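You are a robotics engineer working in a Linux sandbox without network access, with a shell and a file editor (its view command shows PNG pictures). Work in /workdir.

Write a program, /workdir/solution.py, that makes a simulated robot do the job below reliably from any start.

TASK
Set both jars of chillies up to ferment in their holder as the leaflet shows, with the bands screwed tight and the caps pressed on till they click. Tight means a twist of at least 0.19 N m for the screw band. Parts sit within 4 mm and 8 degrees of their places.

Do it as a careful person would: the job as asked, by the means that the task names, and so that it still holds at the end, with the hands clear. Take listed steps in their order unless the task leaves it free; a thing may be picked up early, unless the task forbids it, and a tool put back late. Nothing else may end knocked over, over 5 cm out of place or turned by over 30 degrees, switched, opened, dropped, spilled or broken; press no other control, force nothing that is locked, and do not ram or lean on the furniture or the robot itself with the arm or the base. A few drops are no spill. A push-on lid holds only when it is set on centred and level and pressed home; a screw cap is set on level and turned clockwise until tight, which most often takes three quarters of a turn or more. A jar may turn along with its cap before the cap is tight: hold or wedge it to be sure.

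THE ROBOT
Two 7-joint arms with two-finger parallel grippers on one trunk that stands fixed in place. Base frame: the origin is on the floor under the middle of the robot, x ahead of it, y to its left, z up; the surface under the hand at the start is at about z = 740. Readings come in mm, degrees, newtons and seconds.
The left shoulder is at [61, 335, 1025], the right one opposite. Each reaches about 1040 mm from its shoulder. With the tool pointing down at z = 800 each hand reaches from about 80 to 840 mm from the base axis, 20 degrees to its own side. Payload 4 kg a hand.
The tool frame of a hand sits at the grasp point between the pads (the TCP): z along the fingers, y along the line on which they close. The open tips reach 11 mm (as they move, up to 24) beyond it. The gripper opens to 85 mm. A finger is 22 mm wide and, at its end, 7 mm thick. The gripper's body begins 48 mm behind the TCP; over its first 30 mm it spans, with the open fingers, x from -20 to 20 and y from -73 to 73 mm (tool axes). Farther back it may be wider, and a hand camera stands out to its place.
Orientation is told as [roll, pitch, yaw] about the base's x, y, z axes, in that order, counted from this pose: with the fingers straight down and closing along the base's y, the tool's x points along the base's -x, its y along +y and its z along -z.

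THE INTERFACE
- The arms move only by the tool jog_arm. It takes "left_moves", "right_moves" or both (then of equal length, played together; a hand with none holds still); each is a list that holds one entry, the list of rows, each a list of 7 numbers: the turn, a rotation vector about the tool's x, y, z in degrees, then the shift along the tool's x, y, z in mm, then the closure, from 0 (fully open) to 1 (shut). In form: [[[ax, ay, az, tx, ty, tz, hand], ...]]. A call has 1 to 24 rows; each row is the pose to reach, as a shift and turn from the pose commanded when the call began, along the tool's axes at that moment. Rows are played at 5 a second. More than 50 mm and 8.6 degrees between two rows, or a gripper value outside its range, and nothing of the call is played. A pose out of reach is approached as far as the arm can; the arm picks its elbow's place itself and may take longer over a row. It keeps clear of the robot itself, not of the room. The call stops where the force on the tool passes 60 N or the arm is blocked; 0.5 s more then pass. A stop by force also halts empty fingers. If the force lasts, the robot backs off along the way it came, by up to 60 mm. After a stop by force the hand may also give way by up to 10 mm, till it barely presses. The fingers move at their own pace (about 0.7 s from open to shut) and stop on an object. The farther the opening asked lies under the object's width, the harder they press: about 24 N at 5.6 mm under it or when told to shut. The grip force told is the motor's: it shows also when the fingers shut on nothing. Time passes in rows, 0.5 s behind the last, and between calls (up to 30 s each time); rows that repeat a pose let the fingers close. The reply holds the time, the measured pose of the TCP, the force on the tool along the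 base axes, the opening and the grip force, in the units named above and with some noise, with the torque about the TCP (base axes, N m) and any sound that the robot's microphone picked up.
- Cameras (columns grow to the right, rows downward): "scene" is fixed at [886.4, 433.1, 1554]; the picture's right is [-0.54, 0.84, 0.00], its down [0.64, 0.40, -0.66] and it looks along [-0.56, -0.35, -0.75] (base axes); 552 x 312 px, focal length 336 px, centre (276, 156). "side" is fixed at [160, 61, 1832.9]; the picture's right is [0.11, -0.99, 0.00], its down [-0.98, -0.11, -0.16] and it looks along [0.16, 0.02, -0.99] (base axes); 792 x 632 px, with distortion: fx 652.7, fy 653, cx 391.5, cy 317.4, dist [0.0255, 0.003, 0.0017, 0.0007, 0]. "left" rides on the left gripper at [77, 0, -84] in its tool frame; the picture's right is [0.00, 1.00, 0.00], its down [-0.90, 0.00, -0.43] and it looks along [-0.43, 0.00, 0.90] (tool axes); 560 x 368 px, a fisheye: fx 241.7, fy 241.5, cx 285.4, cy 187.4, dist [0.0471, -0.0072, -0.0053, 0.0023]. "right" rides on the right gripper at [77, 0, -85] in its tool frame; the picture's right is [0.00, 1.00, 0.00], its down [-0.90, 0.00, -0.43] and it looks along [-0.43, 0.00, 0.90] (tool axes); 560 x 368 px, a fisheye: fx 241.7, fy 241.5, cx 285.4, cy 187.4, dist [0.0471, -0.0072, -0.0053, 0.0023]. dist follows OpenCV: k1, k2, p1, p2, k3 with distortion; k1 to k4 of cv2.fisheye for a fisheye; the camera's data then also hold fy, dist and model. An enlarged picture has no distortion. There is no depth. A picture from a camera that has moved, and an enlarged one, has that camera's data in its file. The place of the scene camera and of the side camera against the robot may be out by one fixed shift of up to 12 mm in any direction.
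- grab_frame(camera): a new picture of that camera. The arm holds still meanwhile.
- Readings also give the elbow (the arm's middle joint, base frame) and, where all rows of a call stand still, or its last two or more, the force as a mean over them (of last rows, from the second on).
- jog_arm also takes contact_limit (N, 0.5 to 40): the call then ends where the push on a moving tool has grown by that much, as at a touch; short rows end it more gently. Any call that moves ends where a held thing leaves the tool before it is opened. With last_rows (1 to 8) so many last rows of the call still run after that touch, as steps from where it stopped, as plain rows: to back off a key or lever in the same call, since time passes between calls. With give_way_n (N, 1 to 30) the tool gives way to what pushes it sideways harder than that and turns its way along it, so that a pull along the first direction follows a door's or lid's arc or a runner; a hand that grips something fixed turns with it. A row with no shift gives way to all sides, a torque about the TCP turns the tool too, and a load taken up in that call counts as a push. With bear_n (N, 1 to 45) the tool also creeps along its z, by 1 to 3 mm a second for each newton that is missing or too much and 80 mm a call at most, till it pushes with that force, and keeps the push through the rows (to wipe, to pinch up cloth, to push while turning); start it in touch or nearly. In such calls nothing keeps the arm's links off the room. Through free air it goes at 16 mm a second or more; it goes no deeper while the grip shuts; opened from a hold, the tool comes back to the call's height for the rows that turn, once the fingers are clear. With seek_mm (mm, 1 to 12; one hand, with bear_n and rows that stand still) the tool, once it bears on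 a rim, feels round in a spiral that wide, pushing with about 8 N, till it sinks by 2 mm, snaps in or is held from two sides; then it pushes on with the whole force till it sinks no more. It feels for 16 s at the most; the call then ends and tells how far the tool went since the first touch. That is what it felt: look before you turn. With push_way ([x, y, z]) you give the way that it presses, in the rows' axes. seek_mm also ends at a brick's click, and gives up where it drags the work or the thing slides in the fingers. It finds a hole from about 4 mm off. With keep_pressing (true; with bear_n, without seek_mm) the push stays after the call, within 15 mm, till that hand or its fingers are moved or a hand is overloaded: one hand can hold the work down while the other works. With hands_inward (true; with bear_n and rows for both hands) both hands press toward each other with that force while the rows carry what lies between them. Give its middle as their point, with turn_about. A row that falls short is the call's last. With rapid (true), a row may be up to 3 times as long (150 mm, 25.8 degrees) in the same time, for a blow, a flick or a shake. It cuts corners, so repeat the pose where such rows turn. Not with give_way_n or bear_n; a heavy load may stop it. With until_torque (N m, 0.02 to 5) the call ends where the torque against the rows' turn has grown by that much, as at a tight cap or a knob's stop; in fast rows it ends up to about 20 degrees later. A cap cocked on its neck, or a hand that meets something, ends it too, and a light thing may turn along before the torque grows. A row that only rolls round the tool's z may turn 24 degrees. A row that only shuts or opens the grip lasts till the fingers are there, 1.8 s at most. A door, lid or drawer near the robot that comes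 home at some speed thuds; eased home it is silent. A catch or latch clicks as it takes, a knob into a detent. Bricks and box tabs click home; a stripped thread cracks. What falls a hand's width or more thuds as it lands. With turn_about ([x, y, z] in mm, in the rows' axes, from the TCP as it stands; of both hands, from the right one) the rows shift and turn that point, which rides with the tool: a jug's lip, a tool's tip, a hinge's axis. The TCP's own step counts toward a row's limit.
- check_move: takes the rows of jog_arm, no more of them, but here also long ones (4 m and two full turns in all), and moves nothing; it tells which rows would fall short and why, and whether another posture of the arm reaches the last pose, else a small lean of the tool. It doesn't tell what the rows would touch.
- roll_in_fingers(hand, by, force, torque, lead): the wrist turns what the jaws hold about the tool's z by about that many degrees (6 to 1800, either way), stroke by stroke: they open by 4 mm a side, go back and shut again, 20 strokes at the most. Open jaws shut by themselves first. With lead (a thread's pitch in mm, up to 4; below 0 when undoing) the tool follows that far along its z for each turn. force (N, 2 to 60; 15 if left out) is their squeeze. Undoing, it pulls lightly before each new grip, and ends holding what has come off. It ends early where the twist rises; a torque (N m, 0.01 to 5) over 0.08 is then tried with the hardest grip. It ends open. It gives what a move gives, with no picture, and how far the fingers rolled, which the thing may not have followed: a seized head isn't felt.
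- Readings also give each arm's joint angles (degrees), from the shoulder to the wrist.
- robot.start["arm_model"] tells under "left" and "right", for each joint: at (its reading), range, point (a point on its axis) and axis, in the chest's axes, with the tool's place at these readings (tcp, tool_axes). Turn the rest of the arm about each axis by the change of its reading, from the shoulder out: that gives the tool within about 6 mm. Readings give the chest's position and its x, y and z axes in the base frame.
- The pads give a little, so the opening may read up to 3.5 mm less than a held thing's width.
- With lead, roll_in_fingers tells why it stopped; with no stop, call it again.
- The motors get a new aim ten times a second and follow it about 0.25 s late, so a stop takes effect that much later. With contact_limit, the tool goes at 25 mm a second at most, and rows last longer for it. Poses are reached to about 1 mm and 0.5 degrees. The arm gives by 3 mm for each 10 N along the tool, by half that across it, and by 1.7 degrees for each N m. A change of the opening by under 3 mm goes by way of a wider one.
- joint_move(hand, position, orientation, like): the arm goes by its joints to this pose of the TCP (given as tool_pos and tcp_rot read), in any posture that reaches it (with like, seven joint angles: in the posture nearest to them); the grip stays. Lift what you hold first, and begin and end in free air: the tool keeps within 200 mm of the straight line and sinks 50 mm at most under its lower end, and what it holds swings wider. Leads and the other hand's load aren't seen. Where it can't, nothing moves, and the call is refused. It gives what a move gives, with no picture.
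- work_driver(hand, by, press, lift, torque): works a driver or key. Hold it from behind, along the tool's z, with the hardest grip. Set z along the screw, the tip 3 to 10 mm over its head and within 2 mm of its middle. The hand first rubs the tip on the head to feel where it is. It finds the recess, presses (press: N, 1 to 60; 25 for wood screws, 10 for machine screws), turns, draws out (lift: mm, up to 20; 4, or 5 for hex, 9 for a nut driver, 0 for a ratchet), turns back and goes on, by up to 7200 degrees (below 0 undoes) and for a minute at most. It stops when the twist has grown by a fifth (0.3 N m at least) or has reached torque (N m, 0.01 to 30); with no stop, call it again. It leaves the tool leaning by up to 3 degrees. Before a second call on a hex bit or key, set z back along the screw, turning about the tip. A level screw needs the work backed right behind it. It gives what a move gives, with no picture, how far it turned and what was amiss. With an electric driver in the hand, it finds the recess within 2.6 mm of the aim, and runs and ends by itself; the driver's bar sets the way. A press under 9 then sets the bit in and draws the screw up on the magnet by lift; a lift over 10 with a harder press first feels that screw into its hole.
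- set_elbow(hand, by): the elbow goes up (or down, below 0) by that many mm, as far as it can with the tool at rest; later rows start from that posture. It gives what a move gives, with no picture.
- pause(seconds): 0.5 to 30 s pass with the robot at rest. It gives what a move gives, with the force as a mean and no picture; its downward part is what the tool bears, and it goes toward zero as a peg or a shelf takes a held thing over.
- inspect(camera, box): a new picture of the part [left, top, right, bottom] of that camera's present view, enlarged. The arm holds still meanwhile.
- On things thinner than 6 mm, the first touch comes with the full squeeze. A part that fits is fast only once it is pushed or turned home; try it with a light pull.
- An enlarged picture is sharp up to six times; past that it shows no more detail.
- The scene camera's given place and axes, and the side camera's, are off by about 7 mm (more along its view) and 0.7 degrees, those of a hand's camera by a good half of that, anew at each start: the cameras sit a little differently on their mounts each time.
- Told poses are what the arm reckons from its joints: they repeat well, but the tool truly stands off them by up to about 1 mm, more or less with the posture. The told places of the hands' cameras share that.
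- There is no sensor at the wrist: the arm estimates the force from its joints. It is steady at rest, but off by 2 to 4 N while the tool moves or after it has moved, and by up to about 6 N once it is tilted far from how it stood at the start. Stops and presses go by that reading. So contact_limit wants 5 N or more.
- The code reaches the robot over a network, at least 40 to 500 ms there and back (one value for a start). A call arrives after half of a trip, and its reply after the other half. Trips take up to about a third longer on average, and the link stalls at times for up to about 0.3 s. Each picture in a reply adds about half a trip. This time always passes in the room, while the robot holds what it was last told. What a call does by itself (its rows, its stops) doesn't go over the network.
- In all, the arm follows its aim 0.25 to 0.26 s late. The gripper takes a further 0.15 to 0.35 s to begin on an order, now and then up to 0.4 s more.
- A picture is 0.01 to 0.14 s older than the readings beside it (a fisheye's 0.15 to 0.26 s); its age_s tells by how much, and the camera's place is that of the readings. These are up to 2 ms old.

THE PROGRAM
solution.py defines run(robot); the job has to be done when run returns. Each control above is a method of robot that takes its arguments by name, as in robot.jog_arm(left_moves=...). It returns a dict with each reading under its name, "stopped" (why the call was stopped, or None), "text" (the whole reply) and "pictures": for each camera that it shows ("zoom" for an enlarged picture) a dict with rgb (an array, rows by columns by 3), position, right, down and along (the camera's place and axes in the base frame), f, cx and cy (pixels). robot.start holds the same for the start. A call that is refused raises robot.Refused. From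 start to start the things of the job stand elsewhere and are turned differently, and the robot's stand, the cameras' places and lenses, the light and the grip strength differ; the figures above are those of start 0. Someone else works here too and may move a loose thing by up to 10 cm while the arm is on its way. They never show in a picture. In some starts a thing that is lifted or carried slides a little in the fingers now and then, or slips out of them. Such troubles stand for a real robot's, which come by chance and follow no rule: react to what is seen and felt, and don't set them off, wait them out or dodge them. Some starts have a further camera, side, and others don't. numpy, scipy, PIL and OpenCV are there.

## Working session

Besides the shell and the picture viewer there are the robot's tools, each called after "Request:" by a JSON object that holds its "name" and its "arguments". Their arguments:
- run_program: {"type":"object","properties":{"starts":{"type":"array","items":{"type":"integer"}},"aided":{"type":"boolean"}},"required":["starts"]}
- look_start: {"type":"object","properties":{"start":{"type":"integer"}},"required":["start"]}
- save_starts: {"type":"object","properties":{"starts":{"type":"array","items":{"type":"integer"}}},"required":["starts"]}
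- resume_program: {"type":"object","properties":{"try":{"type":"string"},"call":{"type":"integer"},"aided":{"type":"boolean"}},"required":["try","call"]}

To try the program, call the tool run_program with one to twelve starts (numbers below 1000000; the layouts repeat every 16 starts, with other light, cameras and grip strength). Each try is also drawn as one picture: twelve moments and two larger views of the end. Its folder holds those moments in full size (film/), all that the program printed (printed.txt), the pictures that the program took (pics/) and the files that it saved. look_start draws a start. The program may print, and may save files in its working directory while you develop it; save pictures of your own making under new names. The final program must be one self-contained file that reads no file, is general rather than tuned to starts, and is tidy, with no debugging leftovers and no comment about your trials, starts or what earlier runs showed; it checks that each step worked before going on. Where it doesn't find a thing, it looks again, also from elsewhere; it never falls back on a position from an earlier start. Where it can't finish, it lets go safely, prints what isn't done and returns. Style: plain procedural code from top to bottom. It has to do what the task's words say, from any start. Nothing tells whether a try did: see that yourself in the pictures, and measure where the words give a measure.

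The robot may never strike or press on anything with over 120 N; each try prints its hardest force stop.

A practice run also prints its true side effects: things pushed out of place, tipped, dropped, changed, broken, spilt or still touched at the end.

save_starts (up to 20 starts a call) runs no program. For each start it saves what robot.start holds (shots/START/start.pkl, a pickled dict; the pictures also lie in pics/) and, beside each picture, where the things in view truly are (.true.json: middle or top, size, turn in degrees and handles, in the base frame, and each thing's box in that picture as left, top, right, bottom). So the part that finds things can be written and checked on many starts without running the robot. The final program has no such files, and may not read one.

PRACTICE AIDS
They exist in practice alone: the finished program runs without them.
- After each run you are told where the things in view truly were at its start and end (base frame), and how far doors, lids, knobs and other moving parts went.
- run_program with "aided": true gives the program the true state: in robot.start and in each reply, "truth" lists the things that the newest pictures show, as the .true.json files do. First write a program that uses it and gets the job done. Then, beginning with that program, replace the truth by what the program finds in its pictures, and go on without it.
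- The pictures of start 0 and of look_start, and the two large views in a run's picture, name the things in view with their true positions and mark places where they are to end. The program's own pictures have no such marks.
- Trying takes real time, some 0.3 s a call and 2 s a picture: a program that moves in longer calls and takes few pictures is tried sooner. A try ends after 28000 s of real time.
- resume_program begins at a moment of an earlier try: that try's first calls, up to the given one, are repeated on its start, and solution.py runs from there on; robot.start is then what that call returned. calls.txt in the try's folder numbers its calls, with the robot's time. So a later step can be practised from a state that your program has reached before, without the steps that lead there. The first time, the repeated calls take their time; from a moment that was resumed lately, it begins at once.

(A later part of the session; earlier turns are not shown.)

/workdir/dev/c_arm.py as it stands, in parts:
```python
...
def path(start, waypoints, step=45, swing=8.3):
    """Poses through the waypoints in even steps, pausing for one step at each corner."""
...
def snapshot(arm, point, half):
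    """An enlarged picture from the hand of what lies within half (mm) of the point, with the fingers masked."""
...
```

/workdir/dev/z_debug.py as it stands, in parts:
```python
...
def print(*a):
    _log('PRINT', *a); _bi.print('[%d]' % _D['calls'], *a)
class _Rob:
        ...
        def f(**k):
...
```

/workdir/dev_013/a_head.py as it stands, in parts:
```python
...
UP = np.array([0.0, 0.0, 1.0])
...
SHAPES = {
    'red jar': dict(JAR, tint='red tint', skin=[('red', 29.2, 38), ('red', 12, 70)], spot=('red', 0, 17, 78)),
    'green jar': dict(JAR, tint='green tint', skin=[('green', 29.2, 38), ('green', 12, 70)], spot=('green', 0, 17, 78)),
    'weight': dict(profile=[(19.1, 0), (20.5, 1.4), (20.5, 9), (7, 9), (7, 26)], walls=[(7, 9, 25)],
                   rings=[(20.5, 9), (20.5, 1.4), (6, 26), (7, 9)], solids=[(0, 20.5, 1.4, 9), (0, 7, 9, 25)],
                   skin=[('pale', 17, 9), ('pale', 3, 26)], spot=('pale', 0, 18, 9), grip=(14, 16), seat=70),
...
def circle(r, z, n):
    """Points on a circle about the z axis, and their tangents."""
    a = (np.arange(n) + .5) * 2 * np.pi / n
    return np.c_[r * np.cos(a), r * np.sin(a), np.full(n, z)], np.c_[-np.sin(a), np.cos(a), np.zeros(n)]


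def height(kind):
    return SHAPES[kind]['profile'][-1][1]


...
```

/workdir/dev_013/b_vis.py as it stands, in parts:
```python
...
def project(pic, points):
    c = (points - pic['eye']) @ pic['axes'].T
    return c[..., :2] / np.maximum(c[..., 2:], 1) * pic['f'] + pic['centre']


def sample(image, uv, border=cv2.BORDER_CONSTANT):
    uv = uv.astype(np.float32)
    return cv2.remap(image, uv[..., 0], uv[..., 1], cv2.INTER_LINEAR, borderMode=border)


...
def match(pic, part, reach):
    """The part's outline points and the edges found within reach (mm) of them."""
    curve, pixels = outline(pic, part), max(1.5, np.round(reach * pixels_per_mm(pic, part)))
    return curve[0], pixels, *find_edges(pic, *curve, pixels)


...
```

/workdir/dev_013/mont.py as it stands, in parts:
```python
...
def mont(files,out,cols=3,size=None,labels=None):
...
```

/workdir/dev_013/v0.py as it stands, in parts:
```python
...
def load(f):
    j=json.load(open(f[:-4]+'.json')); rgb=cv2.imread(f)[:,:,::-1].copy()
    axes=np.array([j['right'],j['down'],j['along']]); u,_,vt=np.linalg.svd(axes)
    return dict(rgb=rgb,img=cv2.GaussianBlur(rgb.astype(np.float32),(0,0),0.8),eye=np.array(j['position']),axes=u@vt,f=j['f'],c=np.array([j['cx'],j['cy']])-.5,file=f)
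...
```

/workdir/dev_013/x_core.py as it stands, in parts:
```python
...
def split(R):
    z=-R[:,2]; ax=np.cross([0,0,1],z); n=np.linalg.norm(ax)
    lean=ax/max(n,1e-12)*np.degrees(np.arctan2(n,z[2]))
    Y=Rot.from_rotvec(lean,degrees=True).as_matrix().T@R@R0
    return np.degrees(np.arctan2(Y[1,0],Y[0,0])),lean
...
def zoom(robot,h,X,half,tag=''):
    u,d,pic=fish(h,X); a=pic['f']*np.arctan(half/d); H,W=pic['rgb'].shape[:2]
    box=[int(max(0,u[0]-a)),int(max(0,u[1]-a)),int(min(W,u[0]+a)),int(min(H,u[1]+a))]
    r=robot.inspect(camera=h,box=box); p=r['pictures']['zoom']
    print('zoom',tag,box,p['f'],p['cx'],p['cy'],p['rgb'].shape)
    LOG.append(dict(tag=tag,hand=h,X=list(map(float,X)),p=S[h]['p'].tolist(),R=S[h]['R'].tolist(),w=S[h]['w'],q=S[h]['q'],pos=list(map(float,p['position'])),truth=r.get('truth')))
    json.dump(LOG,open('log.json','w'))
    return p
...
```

Request:
{"name": "run_program", "arguments": {"starts": [99,101,102,103,104,105,106,107,108,109,110,111], "aided": true}}

```text
start 99: the program ran to its end; ended at 483 s after 262 calls; force stops 0; side effects: none; picture: runs/014_start99/film.png
truly, at the start (base frame, mm): red chilli jar middle [657.0, 445.0, 795.0], turned 171.0 degrees; pickling weight middle [603.0, 349.0, 763.0], turned -76.0 degrees; grommet lid middle [472.0, 525.0, 762.0], turned 118.0 degrees; airlock cup middle [439.0, 447.0, 783.0], turned 167.0 degrees; airlock bell middle [290.0, 208.0, 758.0], turned 63.0 degrees; green chilli jar middle [592.0, -24.0, 800.0], turned -105.0 degrees; pickling weight middle [530.0, -228.0, 760.0], turned 43.0 degrees; grommet lid middle [373.0, -63.0, 762.0], turned 156.0 degrees; airlock cup middle [548.0, 318.0, 783.0], turned -170.0 degrees; airlock bell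 middle [529.0, -25.0, 768.0], turned 80.0 degrees; screw band middle [421.0, 357.0, 758.0], turned -16.0 degrees; airlock cap middle [355.0, 442.0, 756.0], turned 38.0 degrees; screw band middle [397.0, -203.0, 758.0], turned -23.0 degrees; airlock cap middle [638.0, -147.0, 753.0], turned -111.0 degrees; jar holder middle [520.0, 160.0, 765.0], turned -90.0 degrees; blue prep board middle [470.0, 160.0, 753.0], turned -90.0 degrees
truly, at the end (base frame, mm): red chilli jar middle [520.0, 215.0, 812.0], turned 80.0 degrees; pickling weight middle [603.0, 349.0, 763.0], turned -76.0 degrees; grommet lid middle [472.0, 525.0, 762.0], turned 118.0 degrees; airlock cup middle [439.0, 447.0, 783.0], turned 167.0 degrees; airlock bell middle [290.0, 208.0, 758.0], turned 63.0 degrees; green chilli jar middle [520.0, 106.0, 812.0], turned -97.0 degrees; pickling weight middle [520.0, 106.0, 845.0], turned -36.0 degrees; grommet lid middle [520.0, 105.0, 868.0], turned 73.0 degrees; airlock cup middle [521.0, 105.0, 898.0], turned -126.0 degrees; airlock bell middle [522.0, 106.0, 910.0], turned 106.0 degrees; screw band middle [421.0, 357.0, 758.0], turned -16.0 degrees; airlock cap middle [355.0, 442.0, 756.0], turned 38.0 degrees; screw band middle [520.0, 106.0, 860.0], turned 41.0 degrees; airlock cap middle [521.0, 105.0, 928.0], turned -54.0 degrees
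[76] red jar: no clear grasp of the weight was found
[77] red jar: no clear grasp of the weight was found
[78] red jar: no clear grasp of the weight was found
[79] red jar: no clear grasp of the weight was found
[80] red jar: no clear grasp of the weight was found
[81] red jar: no clear grasp of the weight was found
[82] red jar: no clear grasp of the weight was found
[83] red jar: no clear grasp of the weight was found
[262] Not done: red jar: the weight and all after it are not in place

start 101: the program ran to its end; ended at 668 s after 443 calls; force stops 0; side effects: none; picture: runs/014_start101/film.png
truly, at the start (base frame, mm): red chilli jar middle [642.0, 344.0, 800.0], turned -26.0 degrees; pickling weight middle [675.0, 457.0, 763.0], turned 107.0 degrees; grommet lid middle [361.0, 144.0, 762.0], turned -95.0 degrees; airlock cup middle [475.0, 265.0, 783.0], turned -99.0 degrees; airlock bell middle [669.0, 164.0, 768.0], turned 19.0 degrees; green chilli jar middle [634.0, -40.0, 800.0], turned 144.0 degrees; pickling weight middle [630.0, -159.0, 763.0], turned 165.0 degrees; grommet lid middle [537.0, 6.0, 762.0], turned 17.0 degrees; airlock cup middle [349.0, 287.0, 773.0], turned -154.0 degrees; airlock bell middle [345.0, 213.0, 758.0], turned 62.0 degrees; screw band middle [405.0, 398.0, 758.0], turned 124.0 degrees; airlock cap middle [489.0, 363.0, 756.0], turned 28.0 degrees; screw band middle [420.0, -73.0, 758.0], turned 164.0 degrees; airlock cap middle [421.0, -192.0, 756.0], turned -127.0 degrees; blue prep board middle [520.0, 160.0, 753.0], turned -90.0 degrees; jar holder middle [570.0, 160.0, 765.0], turned -90.0 degrees
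truly, at the end (base frame, mm): red chilli jar middle [570.0, 215.0, 812.0], turned 173.0 degrees; pickling weight middle [569.0, 214.0, 845.0], turned 34.0 degrees; grommet lid middle [570.0, 215.0, 868.0], turned -167.0 degrees; airlock cup middle [571.0, 105.0, 898.0], turned -40.0 degrees; airlock bell middle [571.0, 105.0, 910.0], turned 44.0 degrees; green chilli jar middle [571.0, 106.0, 812.0], turned 174.0 degrees; pickling weight middle [572.0, 105.0, 845.0], turned 121.0 degrees; grommet lid middle [571.0, 105.0, 868.0], turned -59.0 degrees; airlock cup middle [570.0, 215.0, 898.0], turned -155.0 degrees; airlock bell middle [569.0, 217.0, 910.0], turned 6.0 degrees; screw band middle [570.0, 215.0, 860.0], turned -161.0 degrees; airlock cap middle [570.0, 215.0, 928.0], turned 103.0 degrees; screw band middle [571.0, 106.0, 860.0], turned -79.0 degrees; airlock cap middle [571.0, 105.0, 928.0], turned -130.0 degrees
[390] green jar: the cap is not where it was
[398] green jar: the cap is not where it was
[443] Both jars are set up.

start 102: the program ran to its end; ended at 201 s after 121 calls; force stops 0; side effects: none; picture: runs/014_start102/film.png
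truly, at the start (base frame, mm): red chilli jar middle [521.0, 257.0, 800.0], turned -14.0 degrees; pickling weight middle [411.0, 221.0, 763.0], turned -140.0 degrees; grommet lid middle [281.0, 305.0, 762.0], turned 13.0 degrees; airlock cup middle [516.0, -116.0, 783.0], turned 40.0 degrees; airlock bell middle [577.0, 93.0, 768.0], turned 97.0 degrees; green chilli jar middle [366.0, 26.0, 800.0], turned -168.0 degrees; pickling weight middle [253.0, -48.0, 761.0], turned 8.0 degrees; grommet lid middle [361.0, 110.0, 762.0], turned -44.0 degrees; airlock cup middle [391.0, -40.0, 783.0], turned 80.0 degrees; airlock bell middle [574.0, -242.0, 768.0], turned -89.0 degrees; screw band middle [432.0, 379.0, 758.0], turned -84.0 degrees; airlock cap middle [511.0, 435.0, 756.0], turned 86.0 degrees; screw band middle [448.0, -270.0, 758.0], turned -55.0 degrees; airlock cap middle [332.0, -76.0, 756.0], turned 24.0 degrees; jar holder middle [470.0, 60.0, 765.0], turned -90.0 degrees; brown drumette middle [570.0, -388.0, 758.0], turned -176.0 degrees
truly, at the end (base frame, mm): red chilli jar middle [470.0, 115.0, 812.0], turned -105.0 degrees; pickling weight middle [466.0, 114.0, 845.0], turned -145.0 degrees; grommet lid middle [281.0, 305.0, 762.0], turned 13.0 degrees; airlock cup middle [516.0, -116.0, 783.0], turned 40.0 degrees; airlock bell middle [577.0, 93.0, 768.0], turned 97.0 degrees; green chilli jar middle [470.0, 6.0, 812.0], turned -77.0 degrees; pickling weight middle [253.0, -48.0, 761.0], turned 8.0 degrees; grommet lid middle [361.0, 110.0, 762.0], turned -44.0 degrees; airlock cup middle [391.0, -40.0, 783.0], turned 80.0 degrees; airlock bell middle [574.0, -242.0, 768.0], turned -89.0 degrees; screw band middle [432.0, 379.0, 758.0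], turned -84.0 degrees; airlock cap middle [511.0, 435.0, 756.0], turned 86.0 degrees; screw band middle [448.0, -270.0, 758.0], turned -55.0 degrees; airlock cap middle [332.0, -76.0, 756.0], turned 24.0 degrees; yellow drumette middle [570.0, -449.0, 759.0], turned -2.0 degrees; red drumette middle [570.0, -512.0, 758.0], turned 176.0 degrees
[97] red jar: the weight sits askew
[98] red jar: no clear grasp of the weight was found
[100] red jar: no clear grasp of the weight was found
[101] red jar: no clear grasp of the weight was found
[103] red jar: no clear grasp of the weight was found
[104] red jar: no clear grasp of the weight was found
[106] red jar: no clear grasp of the weight was found
[107] red jar: no clear grasp of the weight was found
[109] green jar: no clear grasp of the weight was found
[110] green jar: no clear grasp of the weight was found
[112] green jar: no clear grasp of the weight was found
[113] green jar: no clear grasp of the weight was found
[115] green jar: no clear grasp of the weight was found
[116] green jar: no clear grasp of the weight was found
[118] green jar: no clear grasp of the weight was found
[119] green jar: no clear grasp of the weight was found
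[121] Not done: red jar: the weight and all after it are not in place; green jar: the weight and all after it are not in place

start 103: the program ran to its end; ended at 535 s after 395 calls; force stops 0; side effects: none; picture: runs/014_start103/film.png
truly, at the start (base frame, mm): red chilli jar middle [286.0, 260.0, 795.0], turned 72.0 degrees; pickling weight middle [386.0, 132.0, 763.0], turned 163.0 degrees; grommet lid middle [523.0, 336.0, 762.0], turned 1.0 degrees; airlock cup middle [616.0, 45.0, 783.0], turned -19.0 degrees; airlock bell middle [328.0, -148.0, 768.0], turned -27.0 degrees; green chilli jar middle [546.0, -395.0, 800.0], turned -146.0 degrees; pickling weight middle [429.0, -74.0, 763.0], turned -9.0 degrees; grommet lid middle [574.0, -282.0, 762.0], turned 162.0 degrees; airlock cup middle [313.0, 69.0, 783.0], turned -57.0 degrees; airlock bell middle [312.0, -272.0, 768.0], turned 12.0 degrees; screw band middle [560.0, 243.0, 758.0], turned 116.0 degrees; airlock cap middle [419.0, 287.0, 756.0], turned -154.0 degrees; screw band middle [391.0, -260.0, 758.0], turned -78.0 degrees; airlock cap middle [318.0, -335.0, 756.0], turned -70.0 degrees; jar holder middle [520.0, -40.0, 765.0], turned -90.0 degrees; blue prep board middle [470.0, -40.0, 753.0], turned -90.0 degrees
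truly, at the end (base frame, mm): red chilli jar middle [521.0, 16.0, 812.0], turned 96.0 degrees; pickling weight middle [524.0, 15.0, 845.0], turned 38.0 degrees; grommet lid middle [521.0, 15.0, 868.0], turned -140.0 degrees; airlock cup middle [616.0, 45.0, 783.0], turned -19.0 degrees; airlock bell middle [520.0, 15.0, 910.0], turned -27.0 degrees; green chilli jar middle [521.0, -95.0, 812.0], turned -55.0 degrees; pickling weight middle [429.0, -74.0, 763.0], turned -9.0 degrees; grommet lid middle [574.0, -282.0, 762.0], turned 162.0 degrees; airlock cup middle [521.0, 15.0, 898.0], turned -13.0 degrees; airlock bell middle [312.0, -272.0, 768.0], turned 12.0 degrees; screw band middle [521.0, 16.0, 860.0], turned -148.0 degrees; airlock cap middle [521.0, 15.0, 928.0], turned -154.0 degrees; screw band middle [391.0, -260.0, 758.0], turned -78.0 degrees; airlock cap middle [318.0, -335.0, 756.0], turned -70.0 degrees
[90] green jar: the green jar does not go into its place
[132] red jar: no clear grasp of the red jar was found
[147] red jar: no clear grasp of the red jar was found
[153] red jar: the red jar is not where it was
[224] green jar: no clear grasp of the weight was found
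[225] green jar: no clear grasp of the weight was found
[232] green jar: the weight is not where it was
[237] green jar: the weight is not where it was
[242] green jar: the weight is not where it was
[243] green jar: no clear grasp of the weight was found
[244] green jar: no clear grasp of the weight was found
[245] green jar: no clear grasp of the weight was found
[395] Not done: green jar: the weight and all after it are not in place

start 104: the program ran to its end; ended at 786 s after 480 calls; force stops 0; side effects: none; picture: runs/014_start104/film.png
truly, at the start (base frame, mm): red chilli jar middle [405.0, 380.0, 800.0], turned -125.0 degrees; pickling weight middle [303.0, 355.0, 763.0], turned 158.0 degrees; grommet lid middle [413.0, 262.0, 762.0], turned 146.0 degrees; airlock cup middle [317.0, -235.0, 783.0], turned -154.0 degrees; airlock bell middle [346.0, 184.0, 768.0], turned -143.0 degrees; green chilli jar middle [328.0, -328.0, 800.0], turned -108.0 degrees; pickling weight middle [563.0, -337.0, 763.0], turned 79.0 degrees; grommet lid middle [466.0, -160.0, 762.0], turned 100.0 degrees; airlock cup middle [268.0, 265.0, 783.0], turned 164.0 degrees; airlock bell middle [564.0, 81.0, 768.0], turned -65.0 degrees; screw band middle [552.0, 209.0, 758.0], turned -11.0 degrees; airlock cap middle [375.0, 59.0, 756.0], turned 148.0 degrees; screw band middle [389.0, -186.0, 758.0], turned 170.0 degrees; airlock cap middle [256.0, -119.0, 755.0], turned 62.0 degrees; leaflet middle [722.0, 105.0, 873.0], turned -85.0 degrees; jar holder middle [470.0, 10.0, 765.0], turned -90.0 degrees
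truly, at the end (base frame, mm): red chilli jar middle [471.0, 66.0, 812.0], turned 72.0 degrees; pickling weight middle [472.0, 66.0, 845.0], turned 85.0 degrees; grommet lid middle [471.0, 66.0, 868.0], turned 73.0 degrees; airlock cup middle [470.0, -44.0, 898.0], turned -169.0 degrees; airlock bell middle [472.0, 68.0, 910.0], turned 45.0 degrees; green chilli jar middle [470.0, -44.0, 812.0], turned -92.0 degrees; pickling weight middle [471.0, -44.0, 845.0], turned 4.0 degrees; grommet lid middle [470.0, -44.0, 868.0], turned 25.0 degrees; airlock cup middle [472.0, 66.0, 898.0], turned -150.0 degrees; airlock bell middle [471.0, -44.0, 910.0], turned 58.0 degrees; screw band middle [471.0, 66.0, 860.0], turned -149.0 degrees; airlock cap middle [472.0, 66.0, 928.0], turned -77.0 degrees; screw band middle [470.0, -44.0, 860.0], turned -119.0 degrees; airlock cap middle [470.0, -44.0, 928.0], turned 50.0 degrees; yellow drumette middle [570.0, -499.0, 759.0], turned -2.0 degrees; brown drumette middle [570.0, -438.0, 758.0], turned -176.0 degrees
[349] red jar: the bell is not where it was
[423] green jar: the cap cannot be turned upright
[480] Both jars are set up.

start 105: the program ran to its end; ended at 771 s after 517 calls; force stops 0; side effects: none; picture: runs/014_start105/film.png
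truly, at the start (base frame, mm): red chilli jar middle [367.0, 346.0, 800.0], turned 167.0 degrees; pickling weight middle [574.0, 382.0, 763.0], turned 82.0 degrees; grommet lid middle [288.0, 190.0, 754.0], turned 174.0 degrees; airlock cup middle [420.0, -203.0, 783.0], turned -31.0 degrees; airlock bell middle [292.0, -30.0, 758.0], turned -30.0 degrees; green chilli jar middle [558.0, -100.0, 800.0], turned -25.0 degrees; pickling weight middle [332.0, -183.0, 763.0], turned -58.0 degrees; grommet lid middle [424.0, 69.0, 762.0], turned 178.0 degrees; airlock cup middle [320.0, 261.0, 783.0], turned 19.0 degrees; airlock bell middle [281.0, 132.0, 758.0], turned -88.0 degrees; screw band middle [501.0, 388.0, 758.0], turned 94.0 degrees; airlock cap middle [462.0, 265.0, 756.0], turned -115.0 degrees; screw band middle [570.0, -230.0, 758.0], turned -53.0 degrees; airlock cap middle [347.0, -67.0, 756.0], turned 41.0 degrees; jar holder middle [520.0, 60.0, 765.0], turned -90.0 degrees; blue prep board middle [470.0, 60.0, 753.0], turned -90.0 degrees
truly, at the end (base frame, mm): red chilli jar middle [520.0, 116.0, 812.0], turned -1.0 degrees; pickling weight middle [520.0, 116.0, 845.0], turned 2.0 degrees; grommet lid middle [520.0, 116.0, 868.0], turned 95.0 degrees; airlock cup middle [519.0, 7.0, 898.0], turned -45.0 degrees; airlock bell middle [517.0, 8.0, 910.0], turned -1.0 degrees; green chilli jar middle [520.0, 6.0, 812.0], turned 12.0 degrees; pickling weight middle [523.0, 5.0, 845.0], turned -115.0 degrees; grommet lid middle [520.0, 7.0, 868.0], turned 44.0 degrees; airlock cup middle [519.0, 116.0, 898.0], turned 63.0 degrees; airlock bell middle [519.0, 115.0, 910.0], turned -135.0 degrees; screw band middle [520.0, 116.0, 860.0], turned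 162.0 degrees; airlock cap middle [519.0, 116.0, 928.0], turned -166.0 degrees; screw band middle [520.0, 6.0, 860.0], turned 35.0 degrees; airlock cap middle [519.0, 7.0, 928.0], turned 41.0 degrees; yellow drumette middle [620.0, -449.0, 759.0], turned -2.0 degrees
[403] green jar: the cap is not where it was
[411] green jar: the cap is not where it was
[447] red jar: the cap cannot be turned upright
[471] red jar: the cap cannot be turned upright
[489] red jar: the cap is not where it was
[494] red jar: the cap is not where it was
[517] Both jars are set up.

start 106: the program ran to its end; ended at 771 s after 470 calls; force stops 1, the hardest at 60 N; side effects: none; picture: runs/014_start106/film.png
truly, at the start (base frame, mm): red chilli jar middle [580.0, 232.0, 800.0], turned -23.0 degrees; pickling weight middle [663.0, 298.0, 753.0], turned 152.0 degrees; grommet lid middle [419.0, 376.0, 762.0], turned 166.0 degrees; airlock cup middle [303.0, -220.0, 773.0], turned 73.0 degrees; airlock bell middle [490.0, 415.0, 750.0], turned -178.0 degrees; green chilli jar middle [474.0, -368.0, 800.0], turned -18.0 degrees; pickling weight middle [610.0, 62.0, 763.0], turned -42.0 degrees; grommet lid middle [412.0, 26.0, 762.0], turned -95.0 degrees; airlock cup middle [281.0, -143.0, 773.0], turned -180.0 degrees; airlock bell middle [438.0, -211.0, 768.0], turned -171.0 degrees; screw band middle [474.0, 238.0, 758.0], turned -132.0 degrees; airlock cap middle [333.0, 345.0, 756.0], turned 103.0 degrees; screw band middle [381.0, -306.0, 758.0], turned -140.0 degrees; airlock cap middle [299.0, -85.0, 753.0], turned 115.0 degrees; jar holder middle [520.0, 10.0, 765.0], turned -90.0 degrees; blue prep board middle [470.0, 10.0, 753.0], turned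 -90.0 degrees
truly, at the end (base frame, mm): red chilli jar middle [520.0, 65.0, 812.0], turned -179.0 degrees; pickling weight middle [520.0, 66.0, 845.0], turned 82.0 degrees; grommet lid middle [521.0, 65.0, 868.0], turned 98.0 degrees; airlock cup middle [520.0, -44.0, 898.0], turned 162.0 degrees; airlock bell middle [490.0, 415.0, 750.0], turned -178.0 degrees; green chilli jar middle [520.0, -44.0, 812.0], turned 7.0 degrees; pickling weight middle [520.0, -46.0, 845.0], turned -106.0 degrees; grommet lid middle [520.0, -44.0, 868.0], turned 48.0 degrees; airlock cup middle [521.0, 65.0, 898.0], turned -135.0 degrees; airlock bell middle [520.0, -45.0, 910.0], turned -166.0 degrees; screw band middle [520.0, 65.0, 860.0], turned -55.0 degrees; airlock cap middle [333.0, 345.0, 756.0], turned 103.0 degrees; screw band middle [520.0, -44.0, 860.0], turned -60.0 degrees; airlock cap middle [520.0, -44.0, 928.0], turned 117.0 degrees; yellow drumette middle [620.0, -499.0, 759.0], turned -2.0 degrees
[309] green jar: the cup is not where it was
[363] red jar: the bell is not where it was
[372] red jar: the left arm was stopped
[373] While getting clear: the left arm was stopped
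[381] red jar: the left arm was stopped
[382] While getting clear: the left arm was stopped
[390] red jar: the left arm was stopped
[391] While getting clear: the left arm was stopped
[399] red jar: the left arm was stopped
[408] red jar: the left arm was stopped
[409] While getting clear: the left arm was stopped
[417] red jar: the left arm was stopped
[418] While getting clear: the left arm was stopped
[426] red jar: the left arm was stopped
[427] While getting clear: the left arm was stopped
[428] green jar: the left arm was stopped
[470] Not done: red jar: the bell and all after it are not in place

start 107: the program ran to its end; ended at 945 s after 446 calls; force stops 0; side effects: none; picture: runs/014_start107/film.png
truly, at the start (base frame, mm): red chilli jar middle [641.0, 248.0, 800.0], turned -136.0 degrees; pickling weight middle [714.0, 334.0, 753.0], turned -62.0 degrees; grommet lid middle [398.0, 368.0, 762.0], turned -63.0 degrees; airlock cup middle [380.0, 113.0, 783.0], turned 47.0 degrees; airlock bell middle [598.0, 424.0, 768.0], turned 156.0 degrees; green chilli jar middle [594.0, -100.0, 800.0], turned 61.0 degrees; pickling weight middle [595.0, -182.0, 763.0], turned -15.0 degrees; grommet lid middle [466.0, 145.0, 762.0], turned -166.0 degrees; airlock cup middle [393.0, 222.0, 783.0], turned -123.0 degrees; airlock bell middle [337.0, -26.0, 750.0], turned 92.0 degrees; screw band middle [540.0, 270.0, 758.0], turned -170.0 degrees; airlock cap middle [528.0, 398.0, 756.0], turned -128.0 degrees; screw band middle [505.0, -280.0, 758.0], turned -69.0 degrees; airlock cap middle [512.0, -205.0, 756.0], turned 7.0 degrees; jar holder middle [570.0, 60.0, 765.0], turned -90.0 degrees; blue prep board middle [520.0, 60.0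, 753.0], turned -90.0 degrees
truly, at the end (base frame, mm): red chilli jar middle [571.0, 115.0, 812.0], turned 73.0 degrees; pickling weight middle [570.0, 115.0, 845.0], turned -110.0 degrees; grommet lid middle [571.0, 116.0, 868.0], turned -127.0 degrees; airlock cup middle [571.0, 6.0, 898.0], turned 32.0 degrees; airlock bell middle [572.0, 116.0, 910.0], turned 155.0 degrees; green chilli jar middle [570.0, 6.0, 812.0], turned -106.0 degrees; pickling weight middle [571.0, 7.0, 845.0], turned -89.0 degrees; grommet lid middle [570.0, 6.0, 868.0], turned 87.0 degrees; airlock cup middle [572.0, 116.0, 898.0], turned -77.0 degrees; airlock bell middle [570.0, 6.0, 910.0], turned -86.0 degrees; screw band middle [571.0, 115.0, 860.0], turned -84.0 degrees; airlock cap middle [572.0, 116.0, 928.0], turned -39.0 degrees; screw band middle [570.0, 6.0, 860.0], turned 30.0 degrees; airlock cap middle [571.0, 6.0, 928.0], turned 7.0 degrees
[446] Both jars are set up.

start 108: the program ran to its end; ended at 738 s after 448 calls; force stops 0; side effects: none; picture: runs/014_start108/film.png
truly, at the start (base frame, mm): red chilli jar middle [595.0, 183.0, 800.0], turned 75.0 degrees; pickling weight middle [571.0, 398.0, 761.0], turned -56.0 degrees; grommet lid middle [431.0, 257.0, 762.0], turned -68.0 degrees; airlock cup middle [372.0, 111.0, 783.0], turned 64.0 degrees; airlock bell middle [364.0, 329.0, 768.0], turned -70.0 degrees; green chilli jar middle [532.0, -163.0, 800.0], turned -136.0 degrees; pickling weight middle [662.0, -352.0, 763.0], turned 61.0 degrees; grommet lid middle [344.0, -134.0, 757.0], turned -135.0 degrees; airlock cup middle [486.0, 15.0, 766.0], turned -95.0 degrees; airlock bell middle [494.0, -341.0, 768.0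], turned -169.0 degrees; screw band middle [511.0, 219.0, 758.0], turned 105.0 degrees; airlock cap middle [653.0, 372.0, 756.0], turned 152.0 degrees; screw band middle [563.0, -354.0, 758.0], turned 72.0 degrees; airlock cap middle [374.0, -246.0, 756.0], turned 150.0 degrees; jar holder middle [570.0, 10.0, 765.0], turned -90.0 degrees; blue prep board middle [520.0, 10.0, 753.0], turned -90.0 degrees
truly, at the end (base frame, mm): red chilli jar middle [570.0, 65.0, 812.0], turned -88.0 degrees; pickling weight middle [570.0, 66.0, 845.0], turned -129.0 degrees; grommet lid middle [569.0, 66.0, 868.0], turned -141.0 degrees; airlock cup middle [570.0, 66.0, 898.0], turned 108.0 degrees; airlock bell middle [570.0, 66.0, 910.0], turned -20.0 degrees; green chilli jar middle [570.0, -45.0, 812.0], turned -112.0 degrees; pickling weight middle [568.0, -45.0, 845.0], turned -8.0 degrees; grommet lid middle [569.0, -45.0, 868.0], turned 157.0 degrees; airlock cup middle [569.0, -46.0, 898.0], turned -44.0 degrees; airlock bell middle [570.0, -46.0, 910.0], turned 103.0 degrees; screw band middle [570.0, 65.0, 860.0], turned 178.0 degrees; airlock cap middle [570.0, 66.0, 928.0], turned -178.0 degrees; screw band middle [570.0, -45.0, 860.0], turned 151.0 degrees; airlock cap middle [569.0, -46.0, 928.0], turned 150.0 degrees
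[65] red jar: the red jar is not where it was
[70] red jar: the red jar is not where it was
[448] Both jars are set up.

start 109: the program ran to its end; ended at 734 s after 442 calls; force stops 0; side effects: none; picture: runs/014_start109/film.png
truly, at the start (base frame, mm): red chilli jar middle [532.0, 532.0, 800.0], turned -148.0 degrees; pickling weight middle [615.0, 308.0, 763.0], turned -173.0 degrees; grommet lid middle [650.0, 433.0, 757.0], turned 61.0 degrees; airlock cup middle [400.0, 141.0, 783.0], turned 31.0 degrees; airlock bell middle [608.0, 181.0, 768.0], turned 173.0 degrees; green chilli jar middle [367.0, -175.0, 800.0], turned 74.0 degrees; pickling weight middle [663.0, -100.0, 753.0], turned 77.0 degrees; grommet lid middle [440.0, -10.0, 762.0], turned 95.0 degrees; airlock cup middle [360.0, -54.0, 783.0], turned 131.0 degrees; airlock bell middle [533.0, -193.0, 768.0], turned -118.0 degrees; screw band middle [398.0, 446.0, 758.0], turned 116.0 degrees; airlock cap middle [312.0, 302.0, 756.0], turned -78.0 degrees; screw band middle [296.0, 130.0, 755.0], turned -159.0 degrees; airlock cap middle [319.0, 48.0, 756.0], turned -153.0 degrees; brown drumette middle [620.0, -288.0, 758.0], turned -176.0 degrees; jar holder middle [520.0, 160.0, 765.0], turned -90.0 degrees
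truly, at the end (base frame, mm): red chilli jar middle [521.0, 216.0, 812.0], turned 74.0 degrees; pickling weight middle [518.0, 215.0, 845.0], turned -27.0 degrees; grommet lid middle [521.0, 215.0, 868.0], turned -89.0 degrees; airlock cup middle [521.0, 215.0, 898.0], turned 15.0 degrees; airlock bell middle [520.0, 216.0, 910.0], turned -139.0 degrees; green chilli jar middle [520.0, 105.0, 812.0], turned -89.0 degrees; pickling weight middle [520.0, 105.0, 845.0], turned 94.0 degrees; grommet lid middle [520.0, 106.0, 868.0], turned 20.0 degrees; airlock cup middle [521.0, 106.0, 898.0], turned 166.0 degrees; airlock bell middle [521.0, 105.0, 910.0], turned -121.0 degrees; screw band middle [521.0, 216.0, 860.0], turned 133.0 degrees; airlock cap middle [521.0, 106.0, 928.0], turned -63.0 degrees; screw band middle [520.0, 105.0, 860.0], turned -104.0 degrees; airlock cap middle [521.0, 215.0, 928.0], turned -154.0 degrees
[241] green jar: the band is not where it was
[420] red jar: the cap is not where it was
[442] Both jars are set up.

start 110: the program ran to its end; ended at 726 s after 461 calls; force stops 0; side effects: none; picture: runs/014_start110/film.png
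truly, at the start (base frame, mm): red chilli jar middle [394.0, 282.0, 800.0], turned 159.0 degrees; pickling weight middle [476.0, 306.0, 763.0], turned -106.0 degrees; grommet lid middle [671.0, 470.0, 762.0], turned 174.0 degrees; airlock cup middle [337.0, 172.0, 773.0], turned -156.0 degrees; airlock bell middle [672.0, 83.0, 768.0], turned -10.0 degrees; green chilli jar middle [430.0, -23.0, 800.0], turned 0.0 degrees; pickling weight middle [576.0, -177.0, 763.0], turned -15.0 degrees; grommet lid middle [427.0, -228.0, 762.0], turned 62.0 degrees; airlock cup middle [615.0, 285.0, 783.0], turned -15.0 degrees; airlock bell middle [511.0, -101.0, 768.0], turned 131.0 degrees; screw band middle [579.0, 438.0, 758.0], turned 40.0 degrees; airlock cap middle [419.0, 459.0, 756.0], turned 31.0 degrees; screw band middle [642.0, -256.0, 758.0], turned 151.0 degrees; airlock cap middle [580.0, -61.0, 756.0], turned -34.0 degrees; brown drumette middle [670.0, -338.0, 758.0], turned -176.0 degrees; yellow drumette middle [670.0, -399.0, 759.0], turned -2.0 degrees
truly, at the end (base frame, mm): red chilli jar middle [570.0, 166.0, 812.0], turned 75.0 degrees; pickling weight middle [570.0, 165.0, 845.0], turned 172.0 degrees; grommet lid middle [570.0, 166.0, 868.0], turned 88.0 degrees; airlock cup middle [570.0, 56.0, 898.0], turned -127.0 degrees; airlock bell middle [569.0, 166.0, 910.0], turned -5.0 degrees; green chilli jar middle [570.0, 55.0, 812.0], turned -171.0 degrees; pickling weight middle [569.0, 55.0, 845.0], turned -4.0 degrees; grommet lid middle [569.0, 56.0, 868.0], turned -19.0 degrees; airlock cup middle [570.0, 166.0, 898.0], turned -15.0 degrees; airlock bell middle [569.0, 56.0, 910.0], turned 149.0 degrees; screw band middle [570.0, 166.0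, 860.0], turned 101.0 degrees; airlock cap middle [419.0, 459.0, 756.0], turned 31.0 degrees; screw band middle [570.0, 55.0, 860.0], turned -175.0 degrees; airlock cap middle [570.0, 56.0, 928.0], turned -35.0 degrees
[403] red jar: the cap is not where it was
[411] red jar: the cap is not where it was
[419] red jar: the cap is not where it was
[427] red jar: the cap is not where it was
[435] red jar: the cap is not where it was
[443] red jar: the cap is not where it was
[451] red jar: the cap is not where it was
[459] red jar: the cap is not where it was
[461] Not done: red jar: the cap and all after it are not in place

start 111: the program ran to its end; ended at 464 s after 325 calls; force stops 0; side effects: none; picture: runs/014_start111/film.png
truly, at the start (base frame, mm): red chilli jar middle [429.0, 246.0, 800.0], turned 136.0 degrees; pickling weight middle [409.0, 414.0, 763.0], turned 77.0 degrees; grommet lid middle [467.0, 22.0, 762.0], turned -45.0 degrees; airlock cup middle [622.0, -36.0, 783.0], turned -147.0 degrees; airlock bell middle [670.0, 285.0, 768.0], turned -5.0 degrees; green chilli jar middle [541.0, -249.0, 800.0], turned 94.0 degrees; pickling weight middle [559.0, -135.0, 763.0], turned -157.0 degrees; grommet lid middle [351.0, 102.0, 759.0], turned 94.0 degrees; airlock cup middle [457.0, 105.0, 783.0], turned -132.0 degrees; airlock bell middle [328.0, -115.0, 758.0], turned 27.0 degrees; screw band middle [710.0, 418.0, 748.0], turned 7.0 degrees; airlock cap middle [518.0, 373.0, 756.0], turned -106.0 degrees; screw band middle [372.0, -200.0, 758.0], turned -14.0 degrees; airlock cap middle [362.0, -28.0, 756.0], turned 80.0 degrees; jar holder middle [570.0, 110.0, 765.0], turned -90.0 degrees; blue prep board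 middle [520.0, 110.0, 753.0], turned -90.0 degrees
truly, at the end (base frame, mm): red chilli jar middle [570.0, 166.0, 812.0], turned -44.0 degrees; pickling weight middle [569.0, 165.0, 845.0], turned -11.0 degrees; grommet lid middle [467.0, 22.0, 762.0], turned -45.0 degrees; airlock cup middle [622.0, -36.0, 783.0], turned -147.0 degrees; airlock bell middle [569.0, 166.0, 910.0], turned -152.0 degrees; green chilli jar middle [571.0, 55.0, 812.0], turned -176.0 degrees; pickling weight middle [570.0, 56.0, 845.0], turned -100.0 degrees; grommet lid middle [570.0, 166.0, 868.0], turned 4.0 degrees; airlock cup middle [570.0, 166.0, 898.0], turned -103.0 degrees; airlock bell middle [328.0, -115.0, 758.0], turned 27.0 degrees; screw band middle [570.0, 166.0, 860.0], turned -84.0 degrees; airlock cap middle [518.0, 373.0, 756.0], turned -106.0 degrees; screw band middle [372.0, -200.0, 758.0], turned -14.0 degrees; airlock cap middle [362.0, -28.0, 756.0], turned 80.0 degrees
[117] green jar: no clear grasp of the lid was found
[118] green jar: no clear grasp of the lid was found
[120] green jar: no clear grasp of the lid was found
[121] green jar: no clear grasp of the lid was found
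[123] green jar: no clear grasp of the lid was found
[124] green jar: no clear grasp of the lid was found
[126] green jar: no clear grasp of the lid was found
[127] green jar: no clear grasp of the lid was found
[267] red jar: the cap is not where it was
[275] red jar: the cap is not where it was
[283] red jar: the cap is not where it was
[291] red jar: the cap is not where it was
[299] red jar: the cap is not where it was
[307] red jar: the cap is not where it was
[315] red jar: the cap is not where it was
[323] red jar: the cap is not where it was
[325] Not done: green jar: the lid and all after it are not in place; red jar: the cap and all after it are not in place
```

```bash
cd /workdir; for s in 99 101 102 103 104 105 106 107 108 109 110 111; do echo "S$s" $(grep "ROLL\|TIGHT" runs/014_start$s/log.txt | awk '{if($3=="ROLL") printf "%s:%s(%s) ", $4,$8,$10; else printf "T=%.2f | ", $4}'); done
```

```text
S99 8:106.0(0.19) 8:222.0(0.15) 8:140.0(0.31) 8:140.0(0.1) 32:138.0(0.4) 38:138.0(0.42) T=0.39 |
S101 8:1.0(0.07) 8:114.0(0.14) 8:29.0(0.17) 8:28.0(0.09) 32:27.0(0.41) 38:26.0(0.41) T=0.44 | 8:75.0(-0.1) 8:185.0(0.06) 8:110.0(0.06) 8:109.0(0.12) 32:108.0(0.43) 38:107.0(0.1) T=0.31 |
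S102
S103 8:78.0(0.16) 8:192.0(0.15) 8:119.0(0.14) 8:119.0(0.17) 32:117.0(0.33) 38:116.0(0.38) T=0.24 |
S104 8:107.0(-0.02) 8:218.0(-0.06) 8:142.0(0.11) 8:142.0(0.0) 32:141.0(0.28) 38:139.0(0.41) T=0.43 | 8:302.0(0.02) 8:53.0(0.12) 8:336.0(0.06) 8:337.0(0.02) 32:334.0(0.4) 38:334.0(0.36) T=0.54 |
S105 8:127.0(-0.02) 8:241.0(0.1) 8:165.0(-0.07) 8:165.0(0.03) 32:163.0(0.29) 38:163.0(0.14) T=0.27 | 8:350.0(0.11) 8:106.0(0.03) 8:26.0(0.03) 8:25.0(0.0) 32:24.0(0.29) 38:22.0(0.18) T=0.29 |
S106 8:94.0(-0.04) 8:205.0(-0.18) 8:128.0(0.02) 8:126.0(0.12) 32:126.0(0.22) 38:125.0(0.39) T=0.36 | 8:262.0(0.12) 8:13.0(0.0) 8:296.0(0.14) 8:296.0(0.2) 32:294.0(0.21) 38:294.0(0.42) T=0.47 |
S107 8:174.0(0.0) 8:288.0(-0.02) 8:206.0(-0.02) 8:205.0(0.13) 32:203.0(0.3) 38:202.0(0.3) T=0.33 | 8:104.0(0.15) 8:219.0(0.06) 8:139.0(0.09) 8:138.0(0.1) 32:136.0(0.4) 38:135.0(0.41) T=0.34 |
S108 8:236.0(-0.01) 8:347.0(-0.04) 8:268.0(0.02) 8:268.0(0.12) 32:266.0(0.33) 38:265.0(0.3) T=0.33 | 8:230.0(-0.01) 8:341.0(-0.01) 8:267.0(0.0) 8:266.0(0.15) 32:264.0(0.45) 38:264.0(0.3) T=0.51 |
S109 8:27.0(-0.15) 8:138.0(-0.03) 8:61.0(0.15) 8:61.0(0.09) 32:60.0(0.23) 38:59.0(0.26) T=0.35 | 8:313.0(-0.04) 8:66.0(-0.02) 8:349.0(-0.02) 8:349.0(-0.07) 32:346.0(0.37) 38:345.0(0.21) T=0.39 |
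S110 8:353.0(0.25) 8:108.0(0.29) 8:30.0(0.07) 8:29.0(0.36) 32:27.0(0.52) 38:26.0(0.51) T=0.40 | 8:327.0(0.15) 8:79.0(0.12) 8:359.0(0.16) 8:359.0(0.16) 32:357.0(0.4) 38:356.0(0.32) T=0.43 |
S111 8:283.0(0.05) 8:36.0(0.07) 8:323.0(0.16) 8:322.0(0.14) 32:320.0(0.4) 38:320.0(0.34) T=0.40 |
```

```bash
cd /workdir && awk '$1>=394 && $1<=412' runs/014_start110/log.txt | cut -c1-200; cat dev/mont.py
```

```text
 394  669.2    mv l [ 569.8   56.   975.6 -180.1   -0.2    1. ] e [-1.   0.7 -6.2] F [-0.3, 2.1, 1.5] Tz 0.07 w 52.8   
 395  670.9    mv l [ 553.8   55.1 1002.3 -180.1    0.2   -0. ] e [-0.1 -0.4 -0.2] F [-1.8, 1.6, 2.1] Tz 0.3 w 52.8   
 396  670.9   PLACED cap [569.5  55.4 922.3] tilt 1.2 score 1.00 | err [-0.6 -0.6  0.3] tilt 0 yaw -35.0 shift [ 0.4 -0.1  0.3]
 396  670.9 ===== red jar cap
 397  670.9   grasp (array([ 423.5,  462.3,  775.5, -180. ,    0. ,   -0. ,    0. ]), 57) cpu 0.1
 398  675.6    mv l [ 423.7  462.4  858.1 -180.     0.     0.2] e [0.2 0.1 0.1] F [-0.4, 2.0, 4.3] Tz 0.2 w 56.8   
 399  675.6   loose 8 of 1 cpu 0.0
 400  675.6   CLOSE cap [418.7 459.  750.4] tilt 1.1 score 0.64 | err [-0.4 -0.   0.4] tilt 0 yaw 31.0 cpu 0.1
 401  675.6   grasp (array([ 418.7,  459. ,  775.5, -180. ,    0. ,   -0. ,    0. ]), 57) cpu 0.1
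 402  678.2    mv l [ 419.   458.6  796.7 -180.    -0.     0.2] e [ 0.3 -0.4 -0.5] F [-0.9, -0.8, 1.5] Tz 0.19 w 56.8   
 403  678.2 PRINT red jar: the cap is not where it was
 404  679.8    mv l [ 419.1  458.8  837.5 -180.     0.     0.1] e [ 0.3 -0.   0.4] F [0.7, 0.5, 1.2] Tz 0.12 w 56.8   
 405  679.8   grasp (array([ 418.7,  459. ,  775.5, -180. ,    0. ,   -0. ,    0. ]), 57) cpu 0.1
 406  681.8    mv l [ 418.5  458.6  857.9 -180.     0.     0.2] e [-0.2 -0.4 -0.1] F [1.1, 0.6, 2.4] Tz 0.08 w 56.8   
 407  681.8   loose 8 of 1 cpu 0.0
 408  681.8   CLOSE cap [418.8 459.2 750.6] tilt 1.2 score 0.76 | err [-0.4  0.2  0.6] tilt 0 yaw 31.0 cpu 0.1
 409  681.8   grasp (array([ 418.8,  459.2,  775.5, -180. ,    0. ,   -0. ,    0. ]), 57) cpu 0.1
 410  684.5    mv l [ 418.9  459.   797.3 -180.    -0.     0.2] e [ 0.1 -0.2 -0.1] F [0.6, 1.6, 1.4] Tz 0.5 w 56.8   
 411  684.5 PRINT red jar: the cap is not where it was
 412  686.1    mv l [ 418.5  459.4  837.6 -180.     0.1   -0. ] e [-0.3  0.3  0.2] F [0.3, 2.4, 1.4] Tz 0.14 w 56.8   
import sys
from PIL import Image, ImageDraw
def mont(files,out,cols=3,size=None,labels=None):
    ims=[Image.open(f).convert('RGB') if isinstance(f,str) else Image.fromarray(f) for f in files]
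    if size: ims=[im.resize((size,int(im.height*size/im.width)),Image.LANCZOS) for im in ims]
    w=max(i.width for i in ims); h=max(i.height for i in ims)
    W=Image.new('RGB',(w*cols,h*((len(ims)+cols-1)//cols)))
    d=ImageDraw.Draw(W)
    for i,im in enumerate(ims):
        W.paste(im,((i%cols)*w,(i//cols)*h))
        l=labels[i] if labels else (files[i].split('/')[-1] if isinstance(files[i],str) else str(i))
        d.rectangle([(i%cols)*w,(i//cols)*h,(i%cols)*w+6*len(l)+4,(i//cols)*h+12],fill=(0,0,0))
        d.text(((i%cols)*w+2,(i//cols)*h),l,fill=(255,255,0))
    W.save(out)
if __name__=='__main__':
    mont(sys.argv[4:],sys.argv[1],int(sys.argv[2]),int(sys.argv[3]) or None)
```

```bash
cd /workdir && ls runs/014_start110/pics | head -5 && cat > dev/rp.py <<'EOF'
# offline replay of snapshots
import sys,pickle,json,glob,time,os
import numpy as np, cv2
np.set_printoptions(precision=2,suppress=True,linewidth=200)
exec(''.join(open('/workdir/dev/'+f).read() for f in ('a_head.py','b_vis.py','c_arm.py','d_task.py')))
sys.path.insert(0,'/workdir/dev'); from mont import mont
def raw(f):
    j=json.load(open(f[:-4]+'.json')); j['rgb']=cv2.imread(f)[:,:,::-1].copy(); return j
_S={}
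def snaps(d):
    d=d if '/' in d else '/workdir/runs/'+d
    if d not in _S:
        L=[]
        with open(d+'/snaps.pkl','rb') as f:
            while 1:
                try: L.append(pickle.load(f))
                except EOFError: break
        F=sorted(glob.glob(d+'/pics/*zoom.png'), key=lambda f:int(os.path.basename(f).split('_')[0]))
        for s in L: s['file']=F[s['n']-1]; s['run']=os.path.basename(d)
        _S[d]=L
    return _S[d]
def at(d,call): return [s for s in snaps(d) if s['call']==call][0]
class Fake:
    def __init__(s,r): s.r=r
    def inspect(s,**k): return {'pictures':{'zoom':s.r}}
def getpic(s):
    r=raw(s['file']); arm=dict(s['arm'],robot=Fake(r),camera=dict(cx=280,cy=180,f=240,rgb=np.zeros((368,560,3))))
    p=snapshot(arm,*s['args'][:2]); p['rgb']=r['rgb']; return p
def kindof(n): return n[:-11]+' jar' if n.endswith('jar') else n.split()[-1]
def truths(s,kind=None): return [dict(t,kind=kindof(t['name'])) for t in s['truth'] if kindof(t['name']) in SHAPES and kind in (None,kindof(t['name']))]
def tpart(t): return dict(kind=t['kind'],pos=np.array(t['centre'])-height(t['kind'])/2*UP,axis=UP)
def draw(pic,part,im=None,col=(0,255,0),rad=12):
    im=pic['rgb'].copy() if im is None else im
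    for u in project(pic,match(pic,part,1)[0]): cv2.circle(im,tuple((u*16).round().astype(int)),rad,col,-1,cv2.LINE_AA,4)
    return im
def state(d,call): return pickle.load(open('/workdir/runs/%s/state_%d.pkl'%(d,call),'rb'))
def show(items,out='/tmp/m.png',cols=4,size=320):
    S=[at(d,c) for d,c in items]; mont([s['file'] for s in S],out,cols,size,['%s %d %s'%(s['run'],s['call'],s['by']) for s in S])
EOF
cat > /tmp/t.py <<'EOF'
exec(open('/workdir/dev/rp.py').read())
it=[('014_start110',400),('014_start110',403),('014_start111',264),('014_start111',267),('014_start101',390),('014_start105',403),('014_start109',420),('014_start105',489)]
show(it)
for d,c in it:
    s=at(d,c); p=getpic(s); uv=project(p,s['args'][0]+circle(8,6,12)[0])[None]
    print(d,c,s['arm']['white'],[sample(t,uv).mean().round(2) for t in p['tones']], sample(p['rgb'],uv).mean(1), s['args'])
EOF
python3 /tmp/t.py
```

```text
000_left.json
000_left.png
000_right.json
000_right.png
000_scene.json
014_start110 400 [201.59 200.   198.95] [np.float32(0.42), np.float32(-0.17), np.float32(0.83)] [[166.17 105.92  88.  ]] (array([423.52, 462.36, 755.55]), 41.75)
014_start110 403 [201.59 200.   198.95] [np.float32(0.3), np.float32(-0.06), np.float32(0.84)] [[168.83 122.17 114.67]] (array([418.63, 458.96, 756.39]), 35.75)
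014_start111 264 [208.87 200.   193.64] [np.float32(0.42), np.float32(-0.17), np.float32(0.99)] [[207.08 127.92 103.5 ]] (array([518.59, 373.22, 755.92]), 41.75)
014_start111 267 [208.87 200.   193.64] [np.float32(0.3), np.float32(-0.05), np.float32(0.9)] [[188.25 132.   121.  ]] (array([519.2 , 374.41, 756.75]), 35.75)
014_start101 390 [198.83 200.   205.76] [np.float32(0.33), np.float32(-0.05), np.float32(0.56)] [[111.75  79.    76.67]] (array([ 422.37, -193.28,  756.43]), 35.75)
014_start105 403 [205.94 200.   198.46] [np.float32(0.31), np.float32(-0.06), np.float32(0.72)] [[149.17 105.33  98.75]] (array([346.75, -67.52, 756.95]), 35.75)
014_start109 420 [201.24 200.   204.87] [np.float32(0.14), np.float32(-0.18), np.float32(0.59)] [[118.58 102.    86.33]] (array([550.72, 649.84, 746.14]), 41.75)
014_start105 489 [202.74 200.   203.73] [np.float32(-0.17), np.float32(0.22), np.float32(0.45)] [[60.33 71.58 92.  ]] (array([390.79, 199.75, 757.15]), 35.75)
```

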